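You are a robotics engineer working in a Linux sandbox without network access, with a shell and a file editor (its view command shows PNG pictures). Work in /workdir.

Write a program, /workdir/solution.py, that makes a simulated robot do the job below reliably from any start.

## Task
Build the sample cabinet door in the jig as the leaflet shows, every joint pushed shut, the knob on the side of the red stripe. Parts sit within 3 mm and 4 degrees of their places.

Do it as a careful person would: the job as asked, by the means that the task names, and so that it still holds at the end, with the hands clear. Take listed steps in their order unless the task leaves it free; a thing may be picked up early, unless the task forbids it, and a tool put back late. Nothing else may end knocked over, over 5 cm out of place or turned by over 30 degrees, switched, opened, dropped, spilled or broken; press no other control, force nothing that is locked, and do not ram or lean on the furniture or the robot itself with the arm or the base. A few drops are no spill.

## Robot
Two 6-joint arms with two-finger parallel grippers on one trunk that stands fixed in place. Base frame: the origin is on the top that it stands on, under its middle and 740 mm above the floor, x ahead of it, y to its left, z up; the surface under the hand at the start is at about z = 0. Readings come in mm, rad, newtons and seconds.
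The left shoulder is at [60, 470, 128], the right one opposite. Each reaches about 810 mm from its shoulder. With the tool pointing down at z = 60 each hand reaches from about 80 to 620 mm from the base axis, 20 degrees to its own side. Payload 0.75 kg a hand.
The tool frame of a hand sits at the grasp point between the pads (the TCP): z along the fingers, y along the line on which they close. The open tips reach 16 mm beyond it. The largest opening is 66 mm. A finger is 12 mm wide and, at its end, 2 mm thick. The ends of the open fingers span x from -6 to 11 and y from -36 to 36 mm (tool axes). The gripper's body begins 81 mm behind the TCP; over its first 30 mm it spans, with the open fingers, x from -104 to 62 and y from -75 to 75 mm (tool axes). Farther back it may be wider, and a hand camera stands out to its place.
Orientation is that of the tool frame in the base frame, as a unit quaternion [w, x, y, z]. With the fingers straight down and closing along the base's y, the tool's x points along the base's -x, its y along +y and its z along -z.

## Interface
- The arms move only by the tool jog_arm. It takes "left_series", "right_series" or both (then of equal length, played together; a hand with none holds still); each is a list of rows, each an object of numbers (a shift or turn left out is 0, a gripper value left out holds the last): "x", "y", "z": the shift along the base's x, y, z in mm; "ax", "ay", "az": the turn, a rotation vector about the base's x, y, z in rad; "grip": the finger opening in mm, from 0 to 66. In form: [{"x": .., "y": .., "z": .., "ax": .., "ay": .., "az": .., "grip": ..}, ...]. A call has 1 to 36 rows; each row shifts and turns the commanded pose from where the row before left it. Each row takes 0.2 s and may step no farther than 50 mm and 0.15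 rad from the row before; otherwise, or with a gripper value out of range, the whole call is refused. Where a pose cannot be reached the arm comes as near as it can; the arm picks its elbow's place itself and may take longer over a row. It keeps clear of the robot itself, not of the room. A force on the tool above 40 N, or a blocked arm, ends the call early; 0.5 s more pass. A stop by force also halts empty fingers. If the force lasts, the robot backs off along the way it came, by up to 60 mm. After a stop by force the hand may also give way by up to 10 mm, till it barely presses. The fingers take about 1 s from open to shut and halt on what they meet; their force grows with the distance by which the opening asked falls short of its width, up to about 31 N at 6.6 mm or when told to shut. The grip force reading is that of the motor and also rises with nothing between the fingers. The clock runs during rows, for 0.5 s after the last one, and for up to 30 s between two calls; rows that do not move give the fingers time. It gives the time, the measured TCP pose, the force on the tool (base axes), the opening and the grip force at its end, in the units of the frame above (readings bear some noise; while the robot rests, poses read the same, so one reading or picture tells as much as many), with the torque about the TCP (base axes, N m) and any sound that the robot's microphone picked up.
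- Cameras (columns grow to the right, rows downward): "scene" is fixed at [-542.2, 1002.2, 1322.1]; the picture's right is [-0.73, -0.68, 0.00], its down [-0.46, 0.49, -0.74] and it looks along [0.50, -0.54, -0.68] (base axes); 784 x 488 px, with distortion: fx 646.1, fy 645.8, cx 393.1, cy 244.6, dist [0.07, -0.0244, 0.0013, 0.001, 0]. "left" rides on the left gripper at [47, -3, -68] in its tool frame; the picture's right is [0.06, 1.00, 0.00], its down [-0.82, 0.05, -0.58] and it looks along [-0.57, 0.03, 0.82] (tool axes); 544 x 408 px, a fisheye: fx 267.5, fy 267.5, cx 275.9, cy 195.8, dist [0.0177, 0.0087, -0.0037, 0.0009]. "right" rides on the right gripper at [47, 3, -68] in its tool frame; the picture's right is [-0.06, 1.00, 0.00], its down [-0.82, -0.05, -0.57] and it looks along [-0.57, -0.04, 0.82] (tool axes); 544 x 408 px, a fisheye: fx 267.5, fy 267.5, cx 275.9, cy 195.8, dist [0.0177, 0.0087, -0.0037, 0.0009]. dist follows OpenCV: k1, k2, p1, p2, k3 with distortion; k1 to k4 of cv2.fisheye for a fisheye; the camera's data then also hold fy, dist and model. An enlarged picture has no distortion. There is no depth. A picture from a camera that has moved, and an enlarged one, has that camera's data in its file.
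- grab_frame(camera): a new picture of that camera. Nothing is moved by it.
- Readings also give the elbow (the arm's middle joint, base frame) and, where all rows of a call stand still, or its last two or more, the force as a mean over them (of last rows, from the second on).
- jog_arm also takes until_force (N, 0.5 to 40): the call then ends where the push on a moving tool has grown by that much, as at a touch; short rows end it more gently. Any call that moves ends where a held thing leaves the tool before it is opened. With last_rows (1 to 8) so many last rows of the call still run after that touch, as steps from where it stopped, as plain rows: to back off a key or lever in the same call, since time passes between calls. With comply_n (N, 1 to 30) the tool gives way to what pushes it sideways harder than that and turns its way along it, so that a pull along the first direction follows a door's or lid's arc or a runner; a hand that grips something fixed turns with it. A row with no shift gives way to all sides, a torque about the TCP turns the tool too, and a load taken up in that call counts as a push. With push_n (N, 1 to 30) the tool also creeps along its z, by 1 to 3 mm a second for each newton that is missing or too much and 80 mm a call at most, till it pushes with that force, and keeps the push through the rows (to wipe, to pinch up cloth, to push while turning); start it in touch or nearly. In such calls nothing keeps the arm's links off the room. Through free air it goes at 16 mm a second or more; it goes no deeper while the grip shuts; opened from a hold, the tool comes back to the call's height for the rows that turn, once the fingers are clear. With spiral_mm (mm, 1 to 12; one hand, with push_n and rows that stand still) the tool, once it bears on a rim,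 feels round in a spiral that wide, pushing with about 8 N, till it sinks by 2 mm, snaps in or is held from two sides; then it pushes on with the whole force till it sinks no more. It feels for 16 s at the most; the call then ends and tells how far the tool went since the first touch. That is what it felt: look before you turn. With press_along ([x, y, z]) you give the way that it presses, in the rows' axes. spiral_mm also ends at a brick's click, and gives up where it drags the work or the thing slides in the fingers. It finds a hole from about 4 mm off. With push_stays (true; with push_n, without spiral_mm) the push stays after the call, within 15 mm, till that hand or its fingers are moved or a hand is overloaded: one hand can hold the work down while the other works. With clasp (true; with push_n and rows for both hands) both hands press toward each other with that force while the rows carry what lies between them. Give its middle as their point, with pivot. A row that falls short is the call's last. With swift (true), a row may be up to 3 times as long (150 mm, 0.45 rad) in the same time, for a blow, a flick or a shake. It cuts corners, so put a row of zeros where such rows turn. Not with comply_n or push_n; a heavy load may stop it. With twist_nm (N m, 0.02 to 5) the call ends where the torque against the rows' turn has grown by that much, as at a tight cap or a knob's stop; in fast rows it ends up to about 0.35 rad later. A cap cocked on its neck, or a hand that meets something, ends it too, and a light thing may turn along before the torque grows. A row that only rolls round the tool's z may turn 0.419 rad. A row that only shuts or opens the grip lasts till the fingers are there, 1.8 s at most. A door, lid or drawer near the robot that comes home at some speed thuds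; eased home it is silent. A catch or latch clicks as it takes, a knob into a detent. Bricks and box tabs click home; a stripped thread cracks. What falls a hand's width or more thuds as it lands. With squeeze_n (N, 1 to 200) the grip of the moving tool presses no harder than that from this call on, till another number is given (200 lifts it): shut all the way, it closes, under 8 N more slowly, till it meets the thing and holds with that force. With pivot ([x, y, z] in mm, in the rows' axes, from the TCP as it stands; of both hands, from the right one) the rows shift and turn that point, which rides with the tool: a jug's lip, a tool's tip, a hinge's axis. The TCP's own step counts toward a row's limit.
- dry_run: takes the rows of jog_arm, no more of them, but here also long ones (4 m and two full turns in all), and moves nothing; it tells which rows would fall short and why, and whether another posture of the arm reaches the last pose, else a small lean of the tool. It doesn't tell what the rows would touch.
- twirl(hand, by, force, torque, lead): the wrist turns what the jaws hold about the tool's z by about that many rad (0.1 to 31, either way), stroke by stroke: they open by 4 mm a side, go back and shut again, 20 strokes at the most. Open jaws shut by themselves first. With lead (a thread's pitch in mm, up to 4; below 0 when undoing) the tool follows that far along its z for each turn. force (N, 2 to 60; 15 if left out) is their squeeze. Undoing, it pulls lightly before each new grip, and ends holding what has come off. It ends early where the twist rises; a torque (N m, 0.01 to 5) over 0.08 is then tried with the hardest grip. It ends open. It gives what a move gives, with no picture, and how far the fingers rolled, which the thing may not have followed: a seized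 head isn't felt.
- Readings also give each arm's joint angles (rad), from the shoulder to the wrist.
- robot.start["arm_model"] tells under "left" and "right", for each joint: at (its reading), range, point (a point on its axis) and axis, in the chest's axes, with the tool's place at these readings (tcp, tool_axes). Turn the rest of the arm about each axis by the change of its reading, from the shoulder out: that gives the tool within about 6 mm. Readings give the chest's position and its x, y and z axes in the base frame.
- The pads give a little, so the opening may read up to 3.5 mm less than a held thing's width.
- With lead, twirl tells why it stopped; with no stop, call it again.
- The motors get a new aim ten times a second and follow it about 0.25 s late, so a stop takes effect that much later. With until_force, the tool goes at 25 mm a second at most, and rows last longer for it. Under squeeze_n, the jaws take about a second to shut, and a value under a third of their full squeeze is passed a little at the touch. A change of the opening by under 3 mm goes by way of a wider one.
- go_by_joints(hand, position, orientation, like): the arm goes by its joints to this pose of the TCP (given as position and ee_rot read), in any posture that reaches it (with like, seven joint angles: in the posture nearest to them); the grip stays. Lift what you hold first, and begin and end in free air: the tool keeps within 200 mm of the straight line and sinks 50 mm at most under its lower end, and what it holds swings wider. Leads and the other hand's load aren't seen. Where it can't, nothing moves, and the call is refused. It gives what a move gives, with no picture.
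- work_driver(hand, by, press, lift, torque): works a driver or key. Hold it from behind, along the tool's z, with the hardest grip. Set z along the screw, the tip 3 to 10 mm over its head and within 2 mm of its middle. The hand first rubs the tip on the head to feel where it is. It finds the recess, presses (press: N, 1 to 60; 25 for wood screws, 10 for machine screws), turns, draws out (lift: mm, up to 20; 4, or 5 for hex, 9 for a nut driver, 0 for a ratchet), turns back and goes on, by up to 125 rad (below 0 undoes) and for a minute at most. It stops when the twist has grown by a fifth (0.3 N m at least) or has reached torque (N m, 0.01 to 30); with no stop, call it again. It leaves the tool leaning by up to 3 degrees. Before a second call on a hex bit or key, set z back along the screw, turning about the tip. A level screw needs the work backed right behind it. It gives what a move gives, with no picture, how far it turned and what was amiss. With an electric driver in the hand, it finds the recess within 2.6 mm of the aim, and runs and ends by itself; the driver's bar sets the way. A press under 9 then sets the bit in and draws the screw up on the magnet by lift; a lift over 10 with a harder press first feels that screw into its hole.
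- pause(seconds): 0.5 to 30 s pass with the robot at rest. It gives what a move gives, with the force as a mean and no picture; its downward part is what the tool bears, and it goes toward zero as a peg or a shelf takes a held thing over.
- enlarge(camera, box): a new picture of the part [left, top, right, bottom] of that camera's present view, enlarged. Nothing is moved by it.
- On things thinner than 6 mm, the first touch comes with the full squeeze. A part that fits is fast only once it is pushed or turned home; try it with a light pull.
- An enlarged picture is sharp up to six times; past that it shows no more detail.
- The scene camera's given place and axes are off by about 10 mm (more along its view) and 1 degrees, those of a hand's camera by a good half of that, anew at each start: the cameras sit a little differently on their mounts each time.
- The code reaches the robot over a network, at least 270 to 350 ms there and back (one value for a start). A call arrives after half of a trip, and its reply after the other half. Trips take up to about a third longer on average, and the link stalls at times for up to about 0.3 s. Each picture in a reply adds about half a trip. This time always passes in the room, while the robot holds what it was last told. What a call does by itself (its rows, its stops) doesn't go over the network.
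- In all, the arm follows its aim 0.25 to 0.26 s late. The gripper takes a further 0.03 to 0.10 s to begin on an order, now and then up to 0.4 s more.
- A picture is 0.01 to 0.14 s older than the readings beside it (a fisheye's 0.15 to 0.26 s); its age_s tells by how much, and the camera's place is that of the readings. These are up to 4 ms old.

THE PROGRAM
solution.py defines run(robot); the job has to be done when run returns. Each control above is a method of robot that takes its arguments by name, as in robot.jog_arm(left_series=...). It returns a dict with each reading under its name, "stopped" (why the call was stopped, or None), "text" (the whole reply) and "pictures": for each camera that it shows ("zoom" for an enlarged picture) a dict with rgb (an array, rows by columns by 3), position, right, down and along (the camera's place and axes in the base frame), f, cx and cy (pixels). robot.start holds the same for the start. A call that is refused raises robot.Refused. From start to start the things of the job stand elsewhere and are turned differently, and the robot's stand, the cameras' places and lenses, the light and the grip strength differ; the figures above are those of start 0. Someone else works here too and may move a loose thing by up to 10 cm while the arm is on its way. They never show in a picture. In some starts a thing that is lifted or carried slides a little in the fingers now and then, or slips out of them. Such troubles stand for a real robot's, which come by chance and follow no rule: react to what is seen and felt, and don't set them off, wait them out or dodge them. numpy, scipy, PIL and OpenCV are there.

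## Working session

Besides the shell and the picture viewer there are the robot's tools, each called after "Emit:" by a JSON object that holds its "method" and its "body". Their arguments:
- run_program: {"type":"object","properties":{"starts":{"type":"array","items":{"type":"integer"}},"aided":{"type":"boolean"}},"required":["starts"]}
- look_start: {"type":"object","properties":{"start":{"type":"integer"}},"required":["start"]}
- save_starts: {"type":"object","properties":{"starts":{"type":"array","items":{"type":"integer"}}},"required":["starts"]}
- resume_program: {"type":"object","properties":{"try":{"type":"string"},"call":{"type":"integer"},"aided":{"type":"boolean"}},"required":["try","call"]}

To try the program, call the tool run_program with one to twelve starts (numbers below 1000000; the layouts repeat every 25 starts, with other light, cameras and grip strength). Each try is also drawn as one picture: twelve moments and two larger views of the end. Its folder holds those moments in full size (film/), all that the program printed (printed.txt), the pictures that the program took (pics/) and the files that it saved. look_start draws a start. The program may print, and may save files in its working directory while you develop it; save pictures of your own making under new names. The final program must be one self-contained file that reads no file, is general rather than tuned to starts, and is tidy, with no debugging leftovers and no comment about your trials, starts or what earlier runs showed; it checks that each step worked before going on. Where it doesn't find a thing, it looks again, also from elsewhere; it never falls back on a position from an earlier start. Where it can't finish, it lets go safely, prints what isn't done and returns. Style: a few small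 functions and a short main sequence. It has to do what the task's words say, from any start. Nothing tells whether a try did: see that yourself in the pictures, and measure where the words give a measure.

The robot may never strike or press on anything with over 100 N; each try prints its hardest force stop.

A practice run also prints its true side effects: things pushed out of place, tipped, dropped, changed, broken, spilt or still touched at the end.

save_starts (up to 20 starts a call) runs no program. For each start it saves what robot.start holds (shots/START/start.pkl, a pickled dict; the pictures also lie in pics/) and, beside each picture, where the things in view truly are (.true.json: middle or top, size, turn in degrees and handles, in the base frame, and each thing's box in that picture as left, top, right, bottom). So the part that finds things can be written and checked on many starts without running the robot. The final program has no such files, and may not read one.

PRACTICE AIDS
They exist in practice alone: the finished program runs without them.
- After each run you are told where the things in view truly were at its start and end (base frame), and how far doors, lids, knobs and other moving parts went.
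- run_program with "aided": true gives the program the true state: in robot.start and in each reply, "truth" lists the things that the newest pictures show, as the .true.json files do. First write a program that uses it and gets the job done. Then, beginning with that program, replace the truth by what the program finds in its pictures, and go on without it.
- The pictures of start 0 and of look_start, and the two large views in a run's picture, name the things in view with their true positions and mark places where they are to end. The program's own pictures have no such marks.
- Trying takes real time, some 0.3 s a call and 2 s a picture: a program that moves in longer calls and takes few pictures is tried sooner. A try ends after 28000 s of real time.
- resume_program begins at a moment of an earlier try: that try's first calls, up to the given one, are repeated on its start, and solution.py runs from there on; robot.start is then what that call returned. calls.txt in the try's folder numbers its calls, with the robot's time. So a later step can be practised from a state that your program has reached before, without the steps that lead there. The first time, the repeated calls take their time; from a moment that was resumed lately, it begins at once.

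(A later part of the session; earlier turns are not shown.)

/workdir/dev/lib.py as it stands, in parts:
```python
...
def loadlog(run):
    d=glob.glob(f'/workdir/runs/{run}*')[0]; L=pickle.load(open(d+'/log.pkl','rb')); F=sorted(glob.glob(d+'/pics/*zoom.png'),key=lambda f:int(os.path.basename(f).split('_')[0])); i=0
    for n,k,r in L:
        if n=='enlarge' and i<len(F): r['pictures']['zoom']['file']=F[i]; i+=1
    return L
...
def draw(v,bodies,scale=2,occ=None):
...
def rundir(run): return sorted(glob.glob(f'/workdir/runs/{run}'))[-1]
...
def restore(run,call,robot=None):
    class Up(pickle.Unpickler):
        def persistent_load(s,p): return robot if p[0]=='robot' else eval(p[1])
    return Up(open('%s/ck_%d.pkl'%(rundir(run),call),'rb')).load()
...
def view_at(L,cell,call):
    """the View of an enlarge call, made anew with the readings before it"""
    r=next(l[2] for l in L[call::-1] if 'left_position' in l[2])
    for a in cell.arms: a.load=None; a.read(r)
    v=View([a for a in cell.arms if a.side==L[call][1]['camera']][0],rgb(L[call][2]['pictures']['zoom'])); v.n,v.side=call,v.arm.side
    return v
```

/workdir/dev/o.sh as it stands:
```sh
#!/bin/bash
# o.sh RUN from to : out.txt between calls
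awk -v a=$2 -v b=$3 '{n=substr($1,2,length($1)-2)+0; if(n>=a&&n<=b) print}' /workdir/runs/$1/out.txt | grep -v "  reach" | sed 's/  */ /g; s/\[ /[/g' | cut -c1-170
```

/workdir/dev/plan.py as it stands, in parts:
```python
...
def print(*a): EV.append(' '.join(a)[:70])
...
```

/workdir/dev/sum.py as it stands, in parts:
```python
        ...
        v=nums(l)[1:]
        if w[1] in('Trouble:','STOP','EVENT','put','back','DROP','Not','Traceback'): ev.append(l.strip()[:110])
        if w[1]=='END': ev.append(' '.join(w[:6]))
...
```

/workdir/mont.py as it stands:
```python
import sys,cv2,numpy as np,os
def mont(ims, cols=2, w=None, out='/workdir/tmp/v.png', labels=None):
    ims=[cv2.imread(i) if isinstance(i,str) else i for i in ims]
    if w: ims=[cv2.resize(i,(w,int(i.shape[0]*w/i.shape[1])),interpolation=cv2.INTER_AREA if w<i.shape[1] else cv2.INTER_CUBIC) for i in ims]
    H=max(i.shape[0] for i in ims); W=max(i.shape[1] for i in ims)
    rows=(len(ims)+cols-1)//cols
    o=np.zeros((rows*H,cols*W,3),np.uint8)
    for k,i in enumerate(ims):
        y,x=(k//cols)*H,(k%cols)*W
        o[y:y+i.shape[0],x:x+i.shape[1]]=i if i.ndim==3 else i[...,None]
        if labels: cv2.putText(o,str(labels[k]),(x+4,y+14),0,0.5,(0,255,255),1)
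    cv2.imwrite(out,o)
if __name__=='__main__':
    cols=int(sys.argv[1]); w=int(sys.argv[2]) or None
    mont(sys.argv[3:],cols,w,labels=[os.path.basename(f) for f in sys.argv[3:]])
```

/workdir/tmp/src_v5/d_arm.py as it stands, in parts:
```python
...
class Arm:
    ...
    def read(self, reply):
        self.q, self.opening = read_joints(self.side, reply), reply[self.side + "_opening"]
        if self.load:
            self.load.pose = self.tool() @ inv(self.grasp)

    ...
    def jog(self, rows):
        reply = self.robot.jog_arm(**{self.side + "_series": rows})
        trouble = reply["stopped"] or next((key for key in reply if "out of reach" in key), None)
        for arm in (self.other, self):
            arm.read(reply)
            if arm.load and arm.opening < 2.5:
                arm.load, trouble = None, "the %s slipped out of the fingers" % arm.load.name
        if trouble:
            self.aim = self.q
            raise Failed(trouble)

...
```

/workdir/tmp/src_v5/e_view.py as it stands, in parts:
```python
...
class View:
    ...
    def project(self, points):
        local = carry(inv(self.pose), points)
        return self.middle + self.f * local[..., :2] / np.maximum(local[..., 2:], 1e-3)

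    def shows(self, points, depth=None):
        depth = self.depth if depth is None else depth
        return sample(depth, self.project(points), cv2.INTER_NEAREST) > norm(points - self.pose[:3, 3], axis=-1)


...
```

Emit:
{"method": "run_program", "body": {"starts": [127,129,130,131,132,133,134,135,136,137], "aided": true}}

```text
start 127: the program ran to its end; ended at 2574 s after 1007 calls; force stops 0; side effects: sd rail b was dropped, not set down; sd knob stile was dropped, not set down; picture: runs/022_start127/film.png
truly, at the start (base frame, mm): plain stile middle [393.0, -56.0, 20.0], turned -84.0 degrees; knob stile middle [113.0, -8.0, 20.0], turned 101.0 degrees; end rail middle [144.0, 330.0, 10.0], turned 132.0 degrees; end rail middle [411.0, 166.0, 10.0], turned -116.0 degrees; middle rail middle [456.0, -64.0, 10.0], turned 177.0 degrees; door panel middle [145.0, -302.0, 72.0], turned -90.0 degrees; door panel middle [235.0, -303.0, 72.0], turned -90.0 degrees; rail holder middle [325.0, 270.0, 12.0], turned -90.0 degrees; panel holder middle [192.0, -303.0, 13.0], turned -90.0 degrees; door leaflet middle [614.0, -20.0, 133.0], turned -90.0 degrees; seedling plug middle [305.0, -539.0, 33.0], turned 10.0 degrees; dome middle [385.0, -539.0, 18.0], turned 180.0 degrees; plant basket middle [225.0, -539.0, 25.0], turned -90.0 degrees
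truly, at the end (base frame, mm): plain stile middle [310.0, -20.0, 32.0], turned 90.0 degrees; knob stile middle [300.0, -20.0, 192.0], turned -90.0 degrees; end rail middle [310.0, 111.0, 112.0], turned -90.0 degrees; end rail middle [309.0, -150.0, 112.0], turned 90.0 degrees; middle rail middle [309.0, -19.0, 112.0], turned -90.0 degrees; door panel middle [310.0, 47.0, 112.0], turned -90.0 degrees; door panel middle [310.0, -84.0, 112.0], turned 90.0 degrees; seedling plug middle [305.0, -539.0, 33.0], turned 10.0 degrees; plant basket middle [225.0, -539.0, 25.0], turned -90.0 degrees; panel holder middle [192.0, -303.0, 13.0], turned -90.0 degrees; dome middle [385.0, -539.0, 18.0], turned 180.0 degrees; rail holder middle [325.0, 270.0, 12.0], turned -90.0 degrees; seedling plug middle [305.0, -622.0, 33.0], turned -40.0 degrees; plant basket middle [225.0, -622.0, 25.0], turned -90.0 degrees; dome middle [385.0, -622.0, 18.0], turned 180.0 degrees

start 129: the program ran to its end; ended at 2981 s after 949 calls; force stops 0; side effects: none; picture: runs/022_start129/film.png
truly, at the start (base frame, mm): plain stile middle [348.0, 36.0, 20.0], turned -88.0 degrees; knob stile middle [139.0, -162.0, 20.0], turned 79.0 degrees; end rail middle [69.0, 143.0, 10.0], turned 136.0 degrees; end rail middle [427.0, 116.0, 10.0], turned 7.0 degrees; middle rail middle [294.0, 447.0, 10.0], turned -172.0 degrees; door panel middle [244.0, -290.0, 72.0], turned -100.0 degrees; door panel middle [333.0, -305.0, 72.0], turned -100.0 degrees; dome middle [335.0, -539.0, 18.0], turned 180.0 degrees; rail holder middle [271.0, 289.0, 12.0], turned -86.0 degrees; seedling plug middle [255.0, -539.0, 33.0], turned 10.0 degrees; dome middle [335.0, -622.0,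 18.0], turned 180.0 degrees; seedling plug middle [255.0, -622.0, 33.0], turned -40.0 degrees; panel holder middle [291.0, -298.0, 13.0], turned -100.0 degrees; plant basket middle [183.0, -543.0, 25.0], turned -90.0 degrees; dome middle [335.0, -705.0, 18.0], turned 180.0 degrees; plant basket middle [175.0, -622.0, 25.0], turned -90.0 degrees
truly, at the end (base frame, mm): plain stile middle [260.0, -20.0, 32.0], turned 90.0 degrees; knob stile middle [139.0, -162.0, 20.0], turned 79.0 degrees; end rail middle [260.0, -154.0, 113.0], turned 90.0 degrees; end rail middle [260.0, 110.0, 112.0], turned -90.0 degrees; middle rail middle [258.0, -72.0, 106.0], turned 88.0 degrees; door panel middle [244.0, -290.0, 72.0], turned -100.0 degrees; door panel middle [333.0, -305.0, 72.0], turned -100.0 degrees; seedling plug middle [255.0, -539.0, 33.0], turned 10.0 degrees; panel holder middle [291.0, -298.0, 13.0], turned -100.0 degrees; dome middle [335.0, -539.0, 18.0], turned 180.0 degrees; rail holder middle [271.0, 289.0, 12.0], turned -86.0 degrees; dome middle [335.0, -622.0, 18.0], turned 180.0 degrees

start 130: the program ran to its end; ended at 2270 s after 924 calls; force stops 0; side effects: none; picture: runs/022_start130/film.png
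truly, at the start (base frame, mm): plain stile middle [391.0, 4.0, 20.0], turned 94.0 degrees; knob stile middle [227.0, 86.0, 20.0], turned -89.0 degrees; end rail middle [111.0, 48.0, 10.0], turned -153.0 degrees; end rail middle [457.0, 176.0, 10.0], turned -3.0 degrees; middle rail middle [292.0, 438.0, 10.0], turned 118.0 degrees; door panel middle [221.0, -286.0, 72.0], turned -119.0 degrees; door panel middle [300.0, -330.0, 72.0], turned -119.0 degrees; panel holder middle [262.0, -309.0, 13.0], turned -119.0 degrees; rail holder middle [325.0, 320.0, 12.0], turned -90.0 degrees; door leaflet middle [620.0, 34.0, 133.0], turned -90.0 degrees; seedling plug middle [305.0, -489.0, 33.0], turned 10.0 degrees; dome middle [385.0, -489.0, 18.0], turned 180.0 degrees; plant basket middle [225.0, -489.0, 25.0], turned -90.0 degrees
truly, at the end (base frame, mm): plain stile middle [310.0, 30.0, 32.0], turned 90.0 degrees; knob stile middle [301.0, 30.0, 192.0], turned -90.0 degrees; end rail middle [311.0, 160.0, 112.0], turned -90.0 degrees; end rail middle [310.0, -100.0, 112.0], turned 90.0 degrees; middle rail middle [310.0, 30.0, 112.0], turned 90.0 degrees; door panel middle [311.0, 95.0, 112.0], turned -90.0 degrees; door panel middle [310.0, -34.0, 112.0], turned 90.0 degrees; seedling plug middle [305.0, -489.0, 33.0], turned 10.0 degrees; plant basket middle [225.0, -489.0, 25.0], turned -90.0 degrees; dome middle [385.0, -489.0, 18.0], turned 180.0 degrees; panel holder middle [262.0, -309.0, 13.0], turned -119.0 degrees; rail holder middle [325.0, 320.0, 12.0], turned -90.0 degrees; seedling plug middle [305.0, -572.0, 33.0], turned -40.0 degrees; plant basket middle [225.0, -572.0, 25.0], turned -90.0 degrees; dome middle [385.0, -572.0, 18.0], turned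 180.0 degrees; seedling plug middle [305.0, -655.0, 33.0], turned -90.0 degrees

start 131: the program ran to its end; ended at 2669 s after 847 calls; force stops 0; side effects: sd rail b on the floor; sd rail mid was dropped, not set down; sd rail b was dropped, not set down; picture: runs/022_start131/film.png
truly, at the start (base frame, mm): plain stile middle [423.0, 93.0, 20.0], turned -106.0 degrees; knob stile middle [150.0, 207.0, 20.0], turned -67.0 degrees; end rail middle [388.0, 327.0, 10.0], turned -90.0 degrees; end rail middle [526.0, 465.0, 10.0], turned -3.0 degrees; middle rail middle [415.0, 281.0, 12.0], turned 85.0 degrees; door panel middle [263.0, -157.0, 72.0], turned -121.0 degrees; door panel middle [340.0, -203.0, 72.0], turned -121.0 degrees; panel holder middle [303.0, -181.0, 13.0], turned -121.0 degrees; rail holder middle [325.0, 420.0, 12.0], turned -90.0 degrees; door leaflet middle [620.0, 130.0, 133.0], turned -90.0 degrees; seedling plug middle [305.0, -389.0, 33.0], turned 10.0 degrees; plant basket middle [225.0, -389.0, 25.0], turned -90.0 degrees; dome middle [385.0, -389.0, 18.0], turned 180.0 degrees
truly, at the end (base frame, mm): plain stile middle [311.0, 130.0, 32.0], turned 90.0 degrees; knob stile middle [150.0, 207.0, 20.0], turned -67.0 degrees; end rail middle [310.0, -1.0, 112.0], turned 90.0 degrees; end rail middle [-408.0, 625.0, -730.0], turned 1.0 degrees; middle rail middle [416.0, 225.0, 12.0], turned 83.0 degrees; door panel middle [263.0, -157.0, 72.0], turned -121.0 degrees; door panel middle [340.0, -203.0, 72.0], turned -121.0 degrees; seedling plug middle [305.0, -389.0, 33.0], turned 10.0 degrees; seedling plug middle [305.0, -472.0, 33.0], turned -40.0 degrees; plant basket middle [225.0, -389.0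, 25.0], turned -90.0 degrees; dome middle [385.0, -389.0, 18.0], turned 180.0 degrees; plant basket middle [225.0, -472.0, 25.0], turned -90.0 degrees; rail holder middle [325.0, 420.0, 12.0], turned -90.0 degrees; dome middle [385.0, -472.0, 18.0], turned 180.0 degrees; seedling plug middle [305.0, -555.0, 33.0], turned -90.0 degrees; plant basket middle [225.0, -555.0, 25.0], turned -90.0 degrees

start 132: the program ran to its end; ended at 2263 s after 927 calls; force stops 0; side effects: none; picture: runs/022_start132/film.png
truly, at the start (base frame, mm): plain stile middle [383.0, -16.0, 20.0], turned -88.0 degrees; knob stile middle [151.0, -121.0, 20.0], turned -82.0 degrees; end rail middle [222.0, 100.0, 10.0], turned -12.0 degrees; end rail middle [467.0, 131.0, 10.0], turned -178.0 degrees; middle rail middle [432.0, 39.0, 10.0], turned 15.0 degrees; door panel middle [265.0, -355.0, 72.0], turned -83.0 degrees; door panel middle [355.0, -345.0, 72.0], turned -83.0 degrees; panel holder middle [312.0, -350.0, 13.0], turned -83.0 degrees; rail holder middle [299.0, 239.0, 12.0], turned -81.0 degrees; door leaflet middle [620.0, -66.0, 133.0], turned -90.0 degrees; seedling plug middle [305.0, -589.0, 33.0], turned 10.0 degrees; dome middle [385.0, -589.0, 18.0], turned 180.0 degrees; plant basket middle [225.0, -589.0, 25.0], turned -90.0 degrees
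truly, at the end (base frame, mm): plain stile middle [310.0, -70.0, 32.0], turned -90.0 degrees; knob stile middle [301.0, -69.0, 192.0], turned -90.0 degrees; end rail middle [309.0, -200.0, 112.0], turned 90.0 degrees; end rail middle [310.0, 61.0, 112.0], turned -90.0 degrees; middle rail middle [310.0, -69.0, 112.0], turned -90.0 degrees; door panel middle [310.0, -4.0, 112.0], turned -90.0 degrees; door panel middle [310.0, -135.0, 112.0], turned -90.0 degrees; panel holder middle [312.0, -350.0, 13.0], turned -83.0 degrees; rail holder middle [299.0, 239.0, 12.0], turned -81.0 degrees; seedling plug middle [305.0, -589.0, 33.0], turned 10.0 degrees; plant basket middle [225.0, -589.0, 25.0], turned -90.0 degrees; dome middle [385.0, -589.0, 18.0], turned 180.0 degrees; seedling plug middle [305.0, -672.0, 33.0], turned -40.0 degrees

start 133: the program ran to its end; ended at 2141 s after 846 calls; force stops 0; side effects: none; picture: runs/022_start133/film.png
truly, at the start (base frame, mm): plain stile middle [409.0, -72.0, 20.0], turned -91.0 degrees; knob stile middle [148.0, 42.0, 20.0], turned 78.0 degrees; end rail middle [252.0, 408.0, 10.0], turned 42.0 degrees; end rail middle [472.0, -62.0, 10.0], turned -171.0 degrees; middle rail middle [447.0, 118.0, 10.0], turned 50.0 degrees; door panel middle [227.0, -389.0, 72.0], turned -67.0 degrees; door panel middle [309.0, -353.0, 72.0], turned -67.0 degrees; rail holder middle [325.0, 220.0, 12.0], turned -90.0 degrees; panel holder middle [270.0, -370.0, 13.0], turned -67.0 degrees; door leaflet middle [614.0, -70.0, 133.0], turned -90.0 degrees
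truly, at the end (base frame, mm): plain stile middle [310.0, -70.0, 32.0], turned 90.0 degrees; knob stile middle [301.0, -70.0, 192.0], turned -90.0 degrees; end rail middle [310.0, -200.0, 112.0], turned 90.0 degrees; end rail middle [310.0, 61.0, 112.0], turned -90.0 degrees; middle rail middle [310.0, -70.0, 112.0], turned -90.0 degrees; door panel middle [310.0, -3.0, 112.0], turned 90.0 degrees; door panel middle [310.0, -135.0, 112.0], turned 90.0 degrees; panel holder middle [270.0, -370.0, 13.0], turned -67.0 degrees; seedling plug middle [305.0, -589.0, 33.0], turned 10.0 degrees; plant basket middle [225.0, -589.0, 25.0], turned -90.0 degrees; rail holder middle [325.0, 220.0, 12.0], turned -90.0 degrees; dome middle [385.0, -589.0, 18.0], turned 180.0 degrees; seedling plug middle [305.0, -672.0, 33.0], turned -40.0 degrees

start 134: the program ran to its end; ended at 3056 s after 1159 calls; force stops 0; side effects: sd rail a was dropped, not set down; sd rail mid was dropped, not set down; sd knob stile was dropped, not set down; picture: runs/022_start134/film.png
truly, at the start (base frame, mm): plain stile middle [462.0, -88.0, 20.0], turned -86.0 degrees; knob stile middle [149.0, -123.0, 20.0], turned -94.0 degrees; end rail middle [601.0, 489.0, 10.0], turned -105.0 degrees; end rail middle [38.0, 149.0, 10.0], turned -174.0 degrees; middle rail middle [473.0, 431.0, 10.0], turned -82.0 degrees; door panel middle [231.0, -255.0, 72.0], turned -87.0 degrees; door panel middle [321.0, -251.0, 72.0], turned -87.0 degrees; rail holder middle [325.0, 320.0, 12.0], turned -90.0 degrees; door leaflet middle [616.0, 95.0, 133.0], turned -88.0 degrees; panel holder middle [278.0, -253.0, 13.0], turned -87.0 degrees
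truly, at the end (base frame, mm): plain stile middle [310.0, 30.0, 32.0], turned -90.0 degrees; knob stile middle [300.0, 30.0, 192.0], turned -90.0 degrees; end rail middle [309.0, 160.0, 112.0], turned -90.0 degrees; end rail middle [310.0, -100.0, 112.0], turned 90.0 degrees; middle rail middle [310.0, 30.0, 112.0], turned 90.0 degrees; door panel middle [310.0, 95.0, 112.0], turned -90.0 degrees; door panel middle [310.0, -34.0, 112.0], turned -90.0 degrees; seedling plug middle [305.0, -489.0, 33.0], turned 10.0 degrees; plant basket middle [225.0, -489.0, 25.0], turned -90.0 degrees; rail holder middle [325.0, 320.0, 12.0], turned -90.0 degrees; dome middle [385.0, -489.0, 18.0], turned 180.0 degrees; seedling plug middle [305.0, -572.0, 33.0], turned -40.0 degrees; panel holder middle [278.0, -253.0, 13.0], turned -87.0 degrees; plant basket middle [225.0, -572.0, 25.0], turned -90.0 degrees; dome middle [385.0, -572.0, 18.0], turned 180.0 degrees; seedling plug middle [305.0, -655.0, 33.0], turned -90.0 degrees

start 135: the program ran to its end; ended at 2572 s after 755 calls; force stops 0; side effects: none; picture: runs/022_start135/film.png
truly, at the start (base frame, mm): plain stile middle [428.0, 59.0, 20.0], turned 80.0 degrees; knob stile middle [143.0, 17.0, 20.0], turned -105.0 degrees; end rail middle [209.0, 223.0, 20.0], turned -41.0 degrees; end rail middle [366.0, 105.0, 16.0], turned -1.0 degrees; middle rail middle [103.0, 279.0, 10.0], turned 1.0 degrees; door panel middle [296.0, -224.0, 72.0], turned -95.0 degrees; door panel middle [386.0, -232.0, 72.0], turned -95.0 degrees; panel holder middle [343.0, -228.0, 13.0], turned -95.0 degrees; rail holder middle [325.0, 320.0, 12.0], turned -90.0 degrees; door leaflet middle [600.0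, 78.0, 133.0], turned -95.0 degrees
truly, at the end (base frame, mm): plain stile middle [376.0, 41.0, 10.0], turned -89.0 degrees; knob stile middle [143.0, 17.0, 20.0], turned -105.0 degrees; end rail middle [209.0, 223.0, 20.0], turned -93.0 degrees; end rail middle [433.0, 35.0, 10.0], turned 0.0 degrees; middle rail middle [103.0, 279.0, 10.0], turned 1.0 degrees; door panel middle [296.0, -224.0, 72.0], turned -95.0 degrees; door panel middle [386.0, -232.0, 72.0], turned -95.0 degrees; seedling plug middle [305.0, -489.0, 33.0], turned 10.0 degrees; plant basket middle [225.0, -489.0, 25.0], turned -90.0 degrees; rail holder middle [325.0, 320.0, 12.0], turned -90.0 degrees; dome middle [385.0, -489.0, 18.0], turned 180.0 degrees; seedling plug middle [305.0, -572.0, 33.0], turned -40.0 degrees; plant basket middle [225.0, -572.0, 25.0], turned -90.0 degrees; panel holder middle [343.0, -228.0, 13.0], turned -95.0 degrees; dome middle [385.0, -572.0, 18.0], turned 180.0 degrees; seedling plug middle [305.0, -655.0, 33.0], turned -90.0 degrees

start 136: the program ran to its end; ended at 3068 s after 974 calls; force stops 0; side effects: none; picture: runs/022_start136/film.png
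truly, at the start (base frame, mm): plain stile middle [457.0, 7.0, 20.0], turned -99.0 degrees; knob stile middle [186.0, 26.0, 20.0], turned -98.0 degrees; end rail middle [517.0, 260.0, 10.0], turned -28.0 degrees; end rail middle [26.0, 228.0, 10.0], turned -53.0 degrees; middle rail middle [233.0, 227.0, 10.0], turned 98.0 degrees; door panel middle [214.0, -287.0, 72.0], turned -123.0 degrees; door panel middle [290.0, -335.0, 72.0], turned -123.0 degrees; rail holder middle [325.0, 320.0, 12.0], turned -90.0 degrees; panel holder middle [254.0, -312.0, 13.0], turned -123.0 degrees; door leaflet middle [605.0, -75.0, 133.0], turned -89.0 degrees
truly, at the end (base frame, mm): plain stile middle [310.0, 30.0, 32.0], turned 90.0 degrees; knob stile middle [186.0, 26.0, 20.0], turned -98.0 degrees; end rail middle [310.0, 159.0, 112.0], turned -91.0 degrees; end rail middle [309.0, -192.0, 39.0], turned -85.0 degrees; middle rail middle [233.0, 227.0, 10.0], turned 98.0 degrees; door panel middle [214.0, -287.0, 72.0], turned -123.0 degrees; door panel middle [290.0, -335.0, 72.0], turned -123.0 degrees; seedling plug middle [305.0, -489.0, 33.0], turned 10.0 degrees; plant basket middle [225.0, -489.0, 25.0], turned -90.0 degrees; rail holder middle [325.0, 320.0, 12.0], turned -90.0 degrees; panel holder middle [254.0, -312.0, 13.0], turned -123.0 degrees; dome middle [385.0, -489.0, 18.0], turned 180.0 degrees; seedling plug middle [305.0, -572.0, 33.0], turned -40.0 degrees; dome middle [385.0, -572.0, 18.0], turned 180.0 degrees; seedling plug middle [305.0, -655.0, 33.0], turned -90.0 degrees; dome middle [385.0, -655.0, 18.0], turned 180.0 degrees

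start 137: the program ran to its end; ended at 2610 s after 1057 calls; force stops 0; side effects: none; picture: runs/022_start137/film.png
truly, at the start (base frame, mm): plain stile middle [395.0, 176.0, 20.0], turned 102.0 degrees; knob stile middle [141.0, 169.0, 20.0], turned 114.0 degrees; end rail middle [534.0, 415.0, 10.0], turned -139.0 degrees; end rail middle [365.0, 592.0, 10.0], turned -178.0 degrees; middle rail middle [272.0, 628.0, 10.0], turned -6.0 degrees; door panel middle [182.0, -126.0, 72.0], turned -91.0 degrees; door panel middle [272.0, -127.0, 72.0], turned -91.0 degrees; dome middle [385.0, -472.0, 18.0], turned 180.0 degrees; seedling plug middle [305.0, -472.0, 33.0], turned -40.0 degrees; dome middle [385.0, -389.0, 18.0], turned 180.0 degrees; dome middle [385.0, -555.0, 18.0], turned 180.0 degrees; seedling plug middle [305.0, -389.0, 33.0], turned 10.0 degrees; seedling plug middle [305.0, -555.0, 33.0], turned -90.0 degrees; plant basket middle [225.0, -472.0, 25.0], turned -90.0 degrees; plant basket middle [225.0, -389.0, 25.0], turned -90.0 degrees; plant basket middle [225.0, -555.0, 25.0], turned -90.0 degrees
truly, at the end (base frame, mm): plain stile middle [310.0, 130.0, 32.0], turned -90.0 degrees; knob stile middle [300.0, 129.0, 192.0], turned -90.0 degrees; end rail middle [310.0, 260.0, 112.0], turned -90.0 degrees; end rail middle [310.0, 0.0, 112.0], turned 90.0 degrees; middle rail middle [310.0, 130.0, 112.0], turned -90.0 degrees; door panel middle [310.0, 195.0, 112.0], turned -90.0 degrees; door panel middle [310.0, 65.0, 112.0], turned -90.0 degrees; seedling plug middle [305.0, -389.0, 33.0], turned 10.0 degrees; seedling plug middle [305.0, -472.0, 33.0], turned -40.0 degrees; plant basket middle [225.0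, -389.0, 25.0], turned -90.0 degrees; rail holder middle [325.0, 420.0, 12.0], turned -90.0 degrees; plant basket middle [225.0, -472.0, 25.0], turned -90.0 degrees; dome middle [385.0, -389.0, 18.0], turned 180.0 degrees; dome middle [385.0, -472.0, 18.0], turned 180.0 degrees; seedling plug middle [305.0, -555.0, 33.0], turned -90.0 degrees; plant basket middle [225.0, -555.0, 25.0], turned -90.0 degrees
```

```bash
cd /workdir; python dev/sum.py '022*' | head -10 | sed 's/STOP stopped in row [0-9]* ([a-z]* hand): the held thing left the tool[^|]*|//g; s/Trouble: //g; s/ slipped out of the fingers/ slip/g' | cut -c1-1100
```

```text
022_start127 [93] DROP plain stile ['line_up'] [311. -24.  94.] | [94] the plain stile slip. | [247] DROP end rail ['hand_over', 'bring'] [350.  30. 228.] | [248] the end rail slip. | [793]  [793] the knob stile slip. | [866] DROP knob stile ['hand_over', 'bring'] [205. -65. 367.] | [867] the knob stile slip. | [1007] END sim 2573.6 cpu 156
022_start129 [94] DROP plain stile ['line_up'] [253. -20.  95.] | [95] the plain stile slip. | [248] sight end rail 0.15 0.1 | [248] sight end rail 0.15 0.11 | [248] the end rail is not where it was. | [492] DROP middle rail ['bring'] [255. -25. 243.] | [493] the middle rail slip. | [559] there is no room to grip the middle rail. | [625] a rail is not to be seen. | [690] a rail is not to be seen. | [760] sight middle rail 0.49 0.54 | [760] sight middle rail 0.5 0.54 | [770] the middle rail slip. | [840] there is no room to grip the middle rail. | [895] there is no room to grip the middle rail. | [945] there is no room to grip the middle rail. | [949] Not fitted: middle rail, panel, panel, knob stile. | [949] END sim 2980.3 cpu 277
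022_start130 [71] put aside knob stile | [129] DROP plain stile ['bring'] [319.  29.  92.] | [130] the plain stile slip. | [510] DROP middle rail ['hand_over', 'bring'] [315. 426. 277.] | [511] the middle rail slip. | [585] pick middle rail 0.24 0.19 | [587] find_in_hand middle rail 0.05 0.08 | [587] find_in_hand middle rail 0.24 0.27 | [924] END sim 2269.8 cpu 146
022_start131 [99] DROP plain stile ['line_up'] [307. 127.  73.] | [100] the plain stile slip. | [232] sight end rail 0.01 0.05 | [232] sight end rail 0.01 0.05 | [232] the end rail is not where it was. | [313] DROP end rail ['hand_over', 'bring'] [300.  32. 554.] | [314] the end rail slip. | [379] sight end rail 0.18 0.29 | [382] sight end rail 0.0 0.23 | [382] sight end rail 0.0 0.24 | [382] the end rail is not where it was. | [444] put aside middle rail | [462] DROP middle rail ['bring'] [423. 225. 105.] | [463] the middle rail slip. | [620] there is no room to grip the end rail. | [675] there is no room to grip the end rail. | [731] there is no room to grip the end rail. | [787] there is no room to grip the end rail. | [843] there is no room to grip the end rail. | [847] Not fitted: end rail, middle rail, panel, panel, knob stile. | [847] END sim 2668.5 cpu 215
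022_start132 [102] DROP plain stile ['line_up'] [315. -67.  75.] | [103] the plain stile slip. | [286] DROP end rail ['bring'] [ 318. -196.  168.] | [294] measure end rail 0.44 0.21 | [294] measure end rail 0.45 0.24 | [542] DROP panel ['pick'] [ 366. -344.  136.] | [543] the panel slip. | [808] DROP knob stile ['line_up'] [316. -67. 249.] | [809] the knob stile slip. | [927] END sim 2262.9 cpu 153
022_start133 [102] DROP plain stile ['line_up'] [309. -67.  74.] | [103] the plain stile slip. | [347] DROP end rail ['inspect'] [243. -74. 407.] | [348] the end rail slip. | [846] END sim 2140.9 cpu 141
022_start134 [252] DROP end rail ['hand_over', 'bring'] [558. 559. 258.] | [253] the end rail slip. | [404] sight middle rail 0.01 0.06 | [404] sight middle rail 0.01 0.07 | [404] the middle rail is not where it was. | [476] pick middle rail 0.39 0.35 | [480] DROP middle rail ['bring'] [431. 232. 226.] | [481] the middle rail slip. | [554]  [554] the middle rail slip. | [614] sight middle rail 0.03 0.09 | [614] sight middle rail 0.04 0.1 | [614] the middle rail is not where it was. | [1015] pick knob stile 0.46 0.49 | [1019] DROP knob stile ['bring'] [252. -35. 258.] | [1020] the knob stile slip. | [1159] END sim 3055.6 cpu 188
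022_start135 [92] DROP plain stile ['bring'] [321.  34. 193.] | [93] the plain stile slip. | [158] put aside end rail | [225] sight plain stile 0.48 0.48 | [225] sight plain stile 0.49 0.53 | [225] the plain stile is not where it was. | [289] there is no room to grip the plain stile. | [356] there is no room to grip the plain stile. | [422] there is no room to grip the plain stile. | [487] there is no room to grip the plain stile. | [553] there is no room to grip the plain stile. | [618] there is no room to grip the plain stile. | [684] there is no room to grip the plain stile. | [751] there is no room to grip the plain stile. | [755] Not fitted: plain stile, end rail, end rail, middle rail, panel, panel, knob stile. | [755] END sim 2571.9 cpu 223
022_start136 [91]  [91] the plain stile slip. | [164] sight plain stile 0.66 0.4 | [166] sight plain stile 0.66 0.37 | [166] sight plain stile 0.67 0.39 | [166] the plain stile is not where it was. | [259] find_in_hand plain stile 0.36 0.31 | [280] DROP plain stile ['bring'] [344. -74. 303.] | [281] the plain stile slip. | [355] sight plain stile 0.54 0.24 | [355] sight plain stile 0.54 0.24 | [355] the plain stile is not where it was. | [529] pick end rail 0.46 0.46 | [644] DROP end rail ['line_up'] [ 311. -102.  149.] | [645] the end rail slip. | [712] a rail is not to be seen. | [776] a rail is not to be seen. | [840] a rail is not to be seen. | [904] a rail is not to be seen. | [969] a rail is not to be seen. | [974] Not fitted: end rail, middle rail, panel, panel, knob stile. | [974] END sim 3067.7 cpu 297
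022_start137 [88]  [88] the plain stile slip. | [201] DROP plain stile ['bring'] [325.  79. 257.] | [202] the plain stile slip. | [407] DROP end rail ['bring'] [320.  74. 282.] | [419] measure end rail 0.44 0.2 | [419] measure end rail 0.5 0.19 | [468]  [468] the end rail slip. | [693] DROP middle rail ['line_up'] [303. 129. 148.] | [702] measure middle rail 0.41 0.08 | [702] measure middle rail 0.45 0.18 | [942] DROP knob stile ['bring'] [304. 129. 248.] | [943] the knob stile slip. | [1057] END sim 2609.7 cpu 184Exception ignored on flushing sys.stdout:
BrokenPipeError: [Errno 32] Broken pipe
```

```bash
cd /workdir; dev/o.sh 022_start136 92 172 | cut -c1-150; dev/o.sh 022_start136 330 356; dev/o.sh 022_start135 215 226; cat dev/show.py; python dev/show.py 022_start136 3 520 164 166 355
```

```text
[96] CK stock 96
[133] search stile 0.72 [196. 25. 20.]
[133] search stile 0.68 [478. 3. 20.]
[133] search rail 0.72 [234. 226. 10.]
[133] search rail 0.7 [517. 261. 11.]
[133] search rail 0.65 [29. 227. 8.]
[133] search panel 0.62 [217. -286. 69.]
[133] search panel 0.6 [292. -334. 70.]
[135] side stile 0.73
[137] side stile 0.73
[139] groove stile [-3. 16.]
[141] side stile 0.64
[143] side stile 0.66
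[145] groove stile [22. 19.]
[147] groove stile [13. 10.]
[147] stiles [[[0.01, 0.55, 0.0, 0.01], [-1.0, -1.0, 0.0, 0.0]], [[0.35, 0.08, 0.12, 0.35], [0.28, 0.28, 0.25, 0.25]]]
[149] groove rail [63. 46.]
[151] groove rail [48. 37.]
[153] groove rail [24. 41.]
[155] groove rail [64. 48.]
[157] groove rail [57. 33.]
[160] groove rail [38. 48.]
[160] CK advance 160
[164] fit sight plain stile 0.66 0.4 [2.4 -0.7 0.4 0. 0. 0. ]
[164] fit sight plain stile 0.68 0.44 [4.2 -0.8 0.6 -1.6 0. -0.3]
[166] fit sight plain stile 0.66 0.37 [0.1 0. 0.1 -0. -0. 0.1]
[166] fit sight plain stile 0.67 0.39 [1. 0. 0.2 -0.7 -0. 0.2]
[166] Trouble: the plain stile is not where it was.
[171] CK stock 171
[330] groove stile [-3. 16.]
[332] side stile 0.39
[334] side stile 0.03
[337] groove stile [-1. 8.]
[339] groove stile [10. 10.]
[339] stiles [[[0.06, 0.52, 0.01, 0.02], [-1.0, -1.0, 0.0, 0.0]], [[0.35, 0.0, 0.0, 0.35], [-0.8, -0.8, -0.0, -0.0]]]
[341] groove rail [59. 35.]
[343] groove rail [45. 33.]
[345] groove rail [20. 36.]
[347] groove rail [65. 50.]
[349] groove rail [56. 32.]
[352] groove rail [38. 48.]
[352] CK advance 352
[355] fit sight plain stile 0.54 0.24 [-0.5 -0.5 -1.1 0. -0.1 -0.9]
[355] fit sight plain stile 0.54 0.24 [-1.2 -0.1 -1.1 0. -0.1 -1.4]
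[355] Trouble: the plain stile is not where it was.
[220] CK advance 220
[223] fit sight plain stile 0.52 0.53 [1.4 0. -0.8 -0. 0. -0. ]
[225] fit sight plain stile 0.48 0.48 [0. 0.4 -0.2 0. 0. 0.1]
[225] fit sight plain stile 0.49 0.53 [3.4 0.3 -0.1 -0.2 1.1 -0.1]
[225] Trouble: the plain stile is not where it was.
# show.py RUN cols width call[r|b] ...   (r: raw, b: before)
exec(open('/workdir/dev/lib.py').read())
VS,FS,L=load_fits(sys.argv[1]); ims=[]; w=int(sys.argv[3])
for a in sys.argv[4:]:
    c=int(a.rstrip('rb')); Fs=[F for F in FS if F['call']==c]
    if not Fs: ims.append(label(cv2.imread(VS[c]['file']),a)); continue
    T,P,S,B=revive(VS,Fs[-1],'before' if a[-1]=='b' else 'after')
    for v in dict.fromkeys(v for v,b in P):
        ims.append(label(draw(v,[] if a[-1]=='r' else [b for u,b in P if u is v],w/544,B),f'{v.n} {v.side[0]}'))
mont(ims,int(sys.argv[2]),w)
```

View /workdir/tmp/v.png

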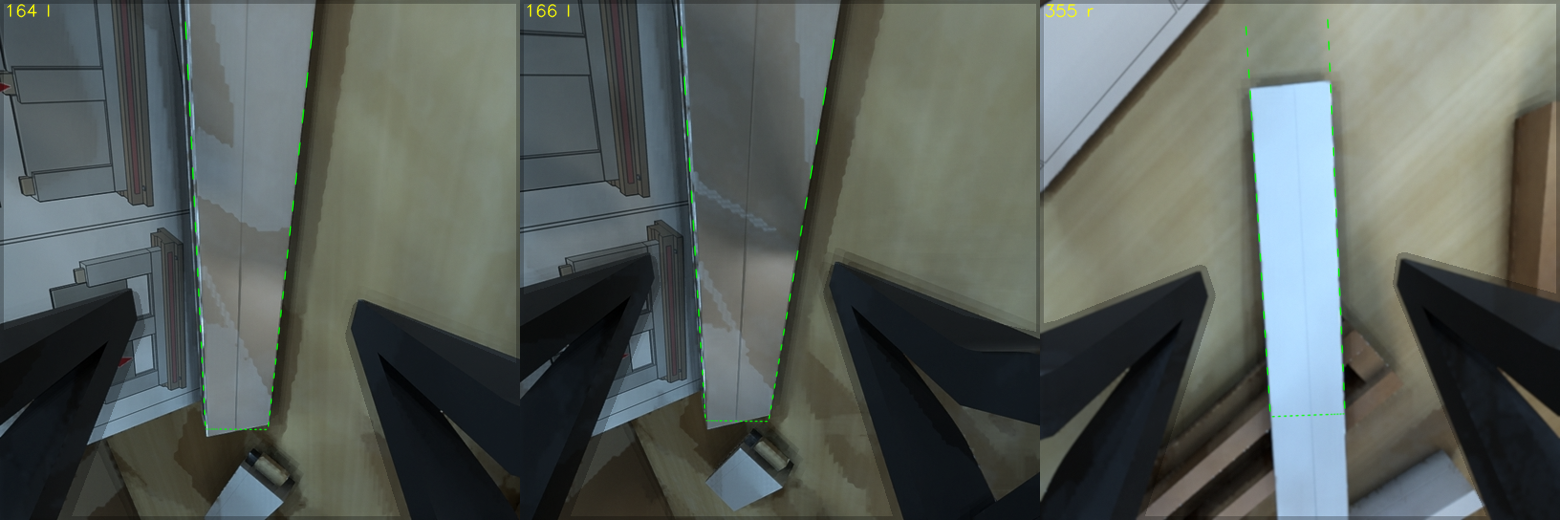

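```bash
cd /workdir; cat >> dev/lib.py <<'EOF'
def stock_views(run,call,L=None):
    """cell at a 'stock' checkpoint, the 16 wide views after it, and the truth"""
    L=L or loadlog(run); cell=restore(run,call)[0]; V=[]; T={}
    for i in range(call,len(L)):
        if L[i][0]=='enlarge':
            V.append(view_at(L,cell,i))
            for x in L[i][2].get('truth') or []: T[x['name'],round(x['centre'][0]/8),round(x['centre'][1]/8)]=x
        if len(V)==16: break
    return cell,V,list(T.values())
def stocks(run): return [int(l.split()[-1]) for l in open(rundir(run)+'/out.txt') if 'CK stock' in l]
EOF
cat > tmp/t55.py <<'EOF'
exec(open('/workdir/dev/lib.py').read())
ims=[]
for run,k in (('022_start136',-5),('022_start129',-7),('022_start135',1),('022_start131',-5)):
    c=stocks(run)[k]; cell,V,T=stock_views(run,c); 
    w='stile' if run[-1]=='5' else 'rail'
    lost=min((x for x in T if x['name'].endswith(w) and x['centre'][2]!=112),key=lambda x:abs(x['centre'][0]-300) if x['centre'][2]>22 else 500+abs(x['centre'][0]-370)); print(run,c,lost['name'],lost['centre'],lost['yaw'],lost.get('tilt'))
    p=np.array([lost['centre']],float); VV=sorted([v for v in V if v.shows(p)[0]],key=lambda v:norm(v.project(p)[0]-[272,200]))[:4]
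    for v in VV: 
        x,y=np.clip(v.project(p)[0],130,544-130).astype(int); ims.append(cv2.resize(draw(v,cell.door,1,cell.door)[y-130:y+130,x-130:x+130],(390,390)))
mont(ims,4,390)
EOF
python tmp/t55.py
```

```text
022_start136 650 end rail [309.0, -192.0, 39.0] -85.0 70
022_start129 498 end rail [260.0, -154.0, 113.0] 90.0 4
022_start135 227 plain stile [376.0, 41.0, 10.0] -89.0 90
022_start131 468 end rail [387.0, 328.0, 10.0] -90.0 90
```

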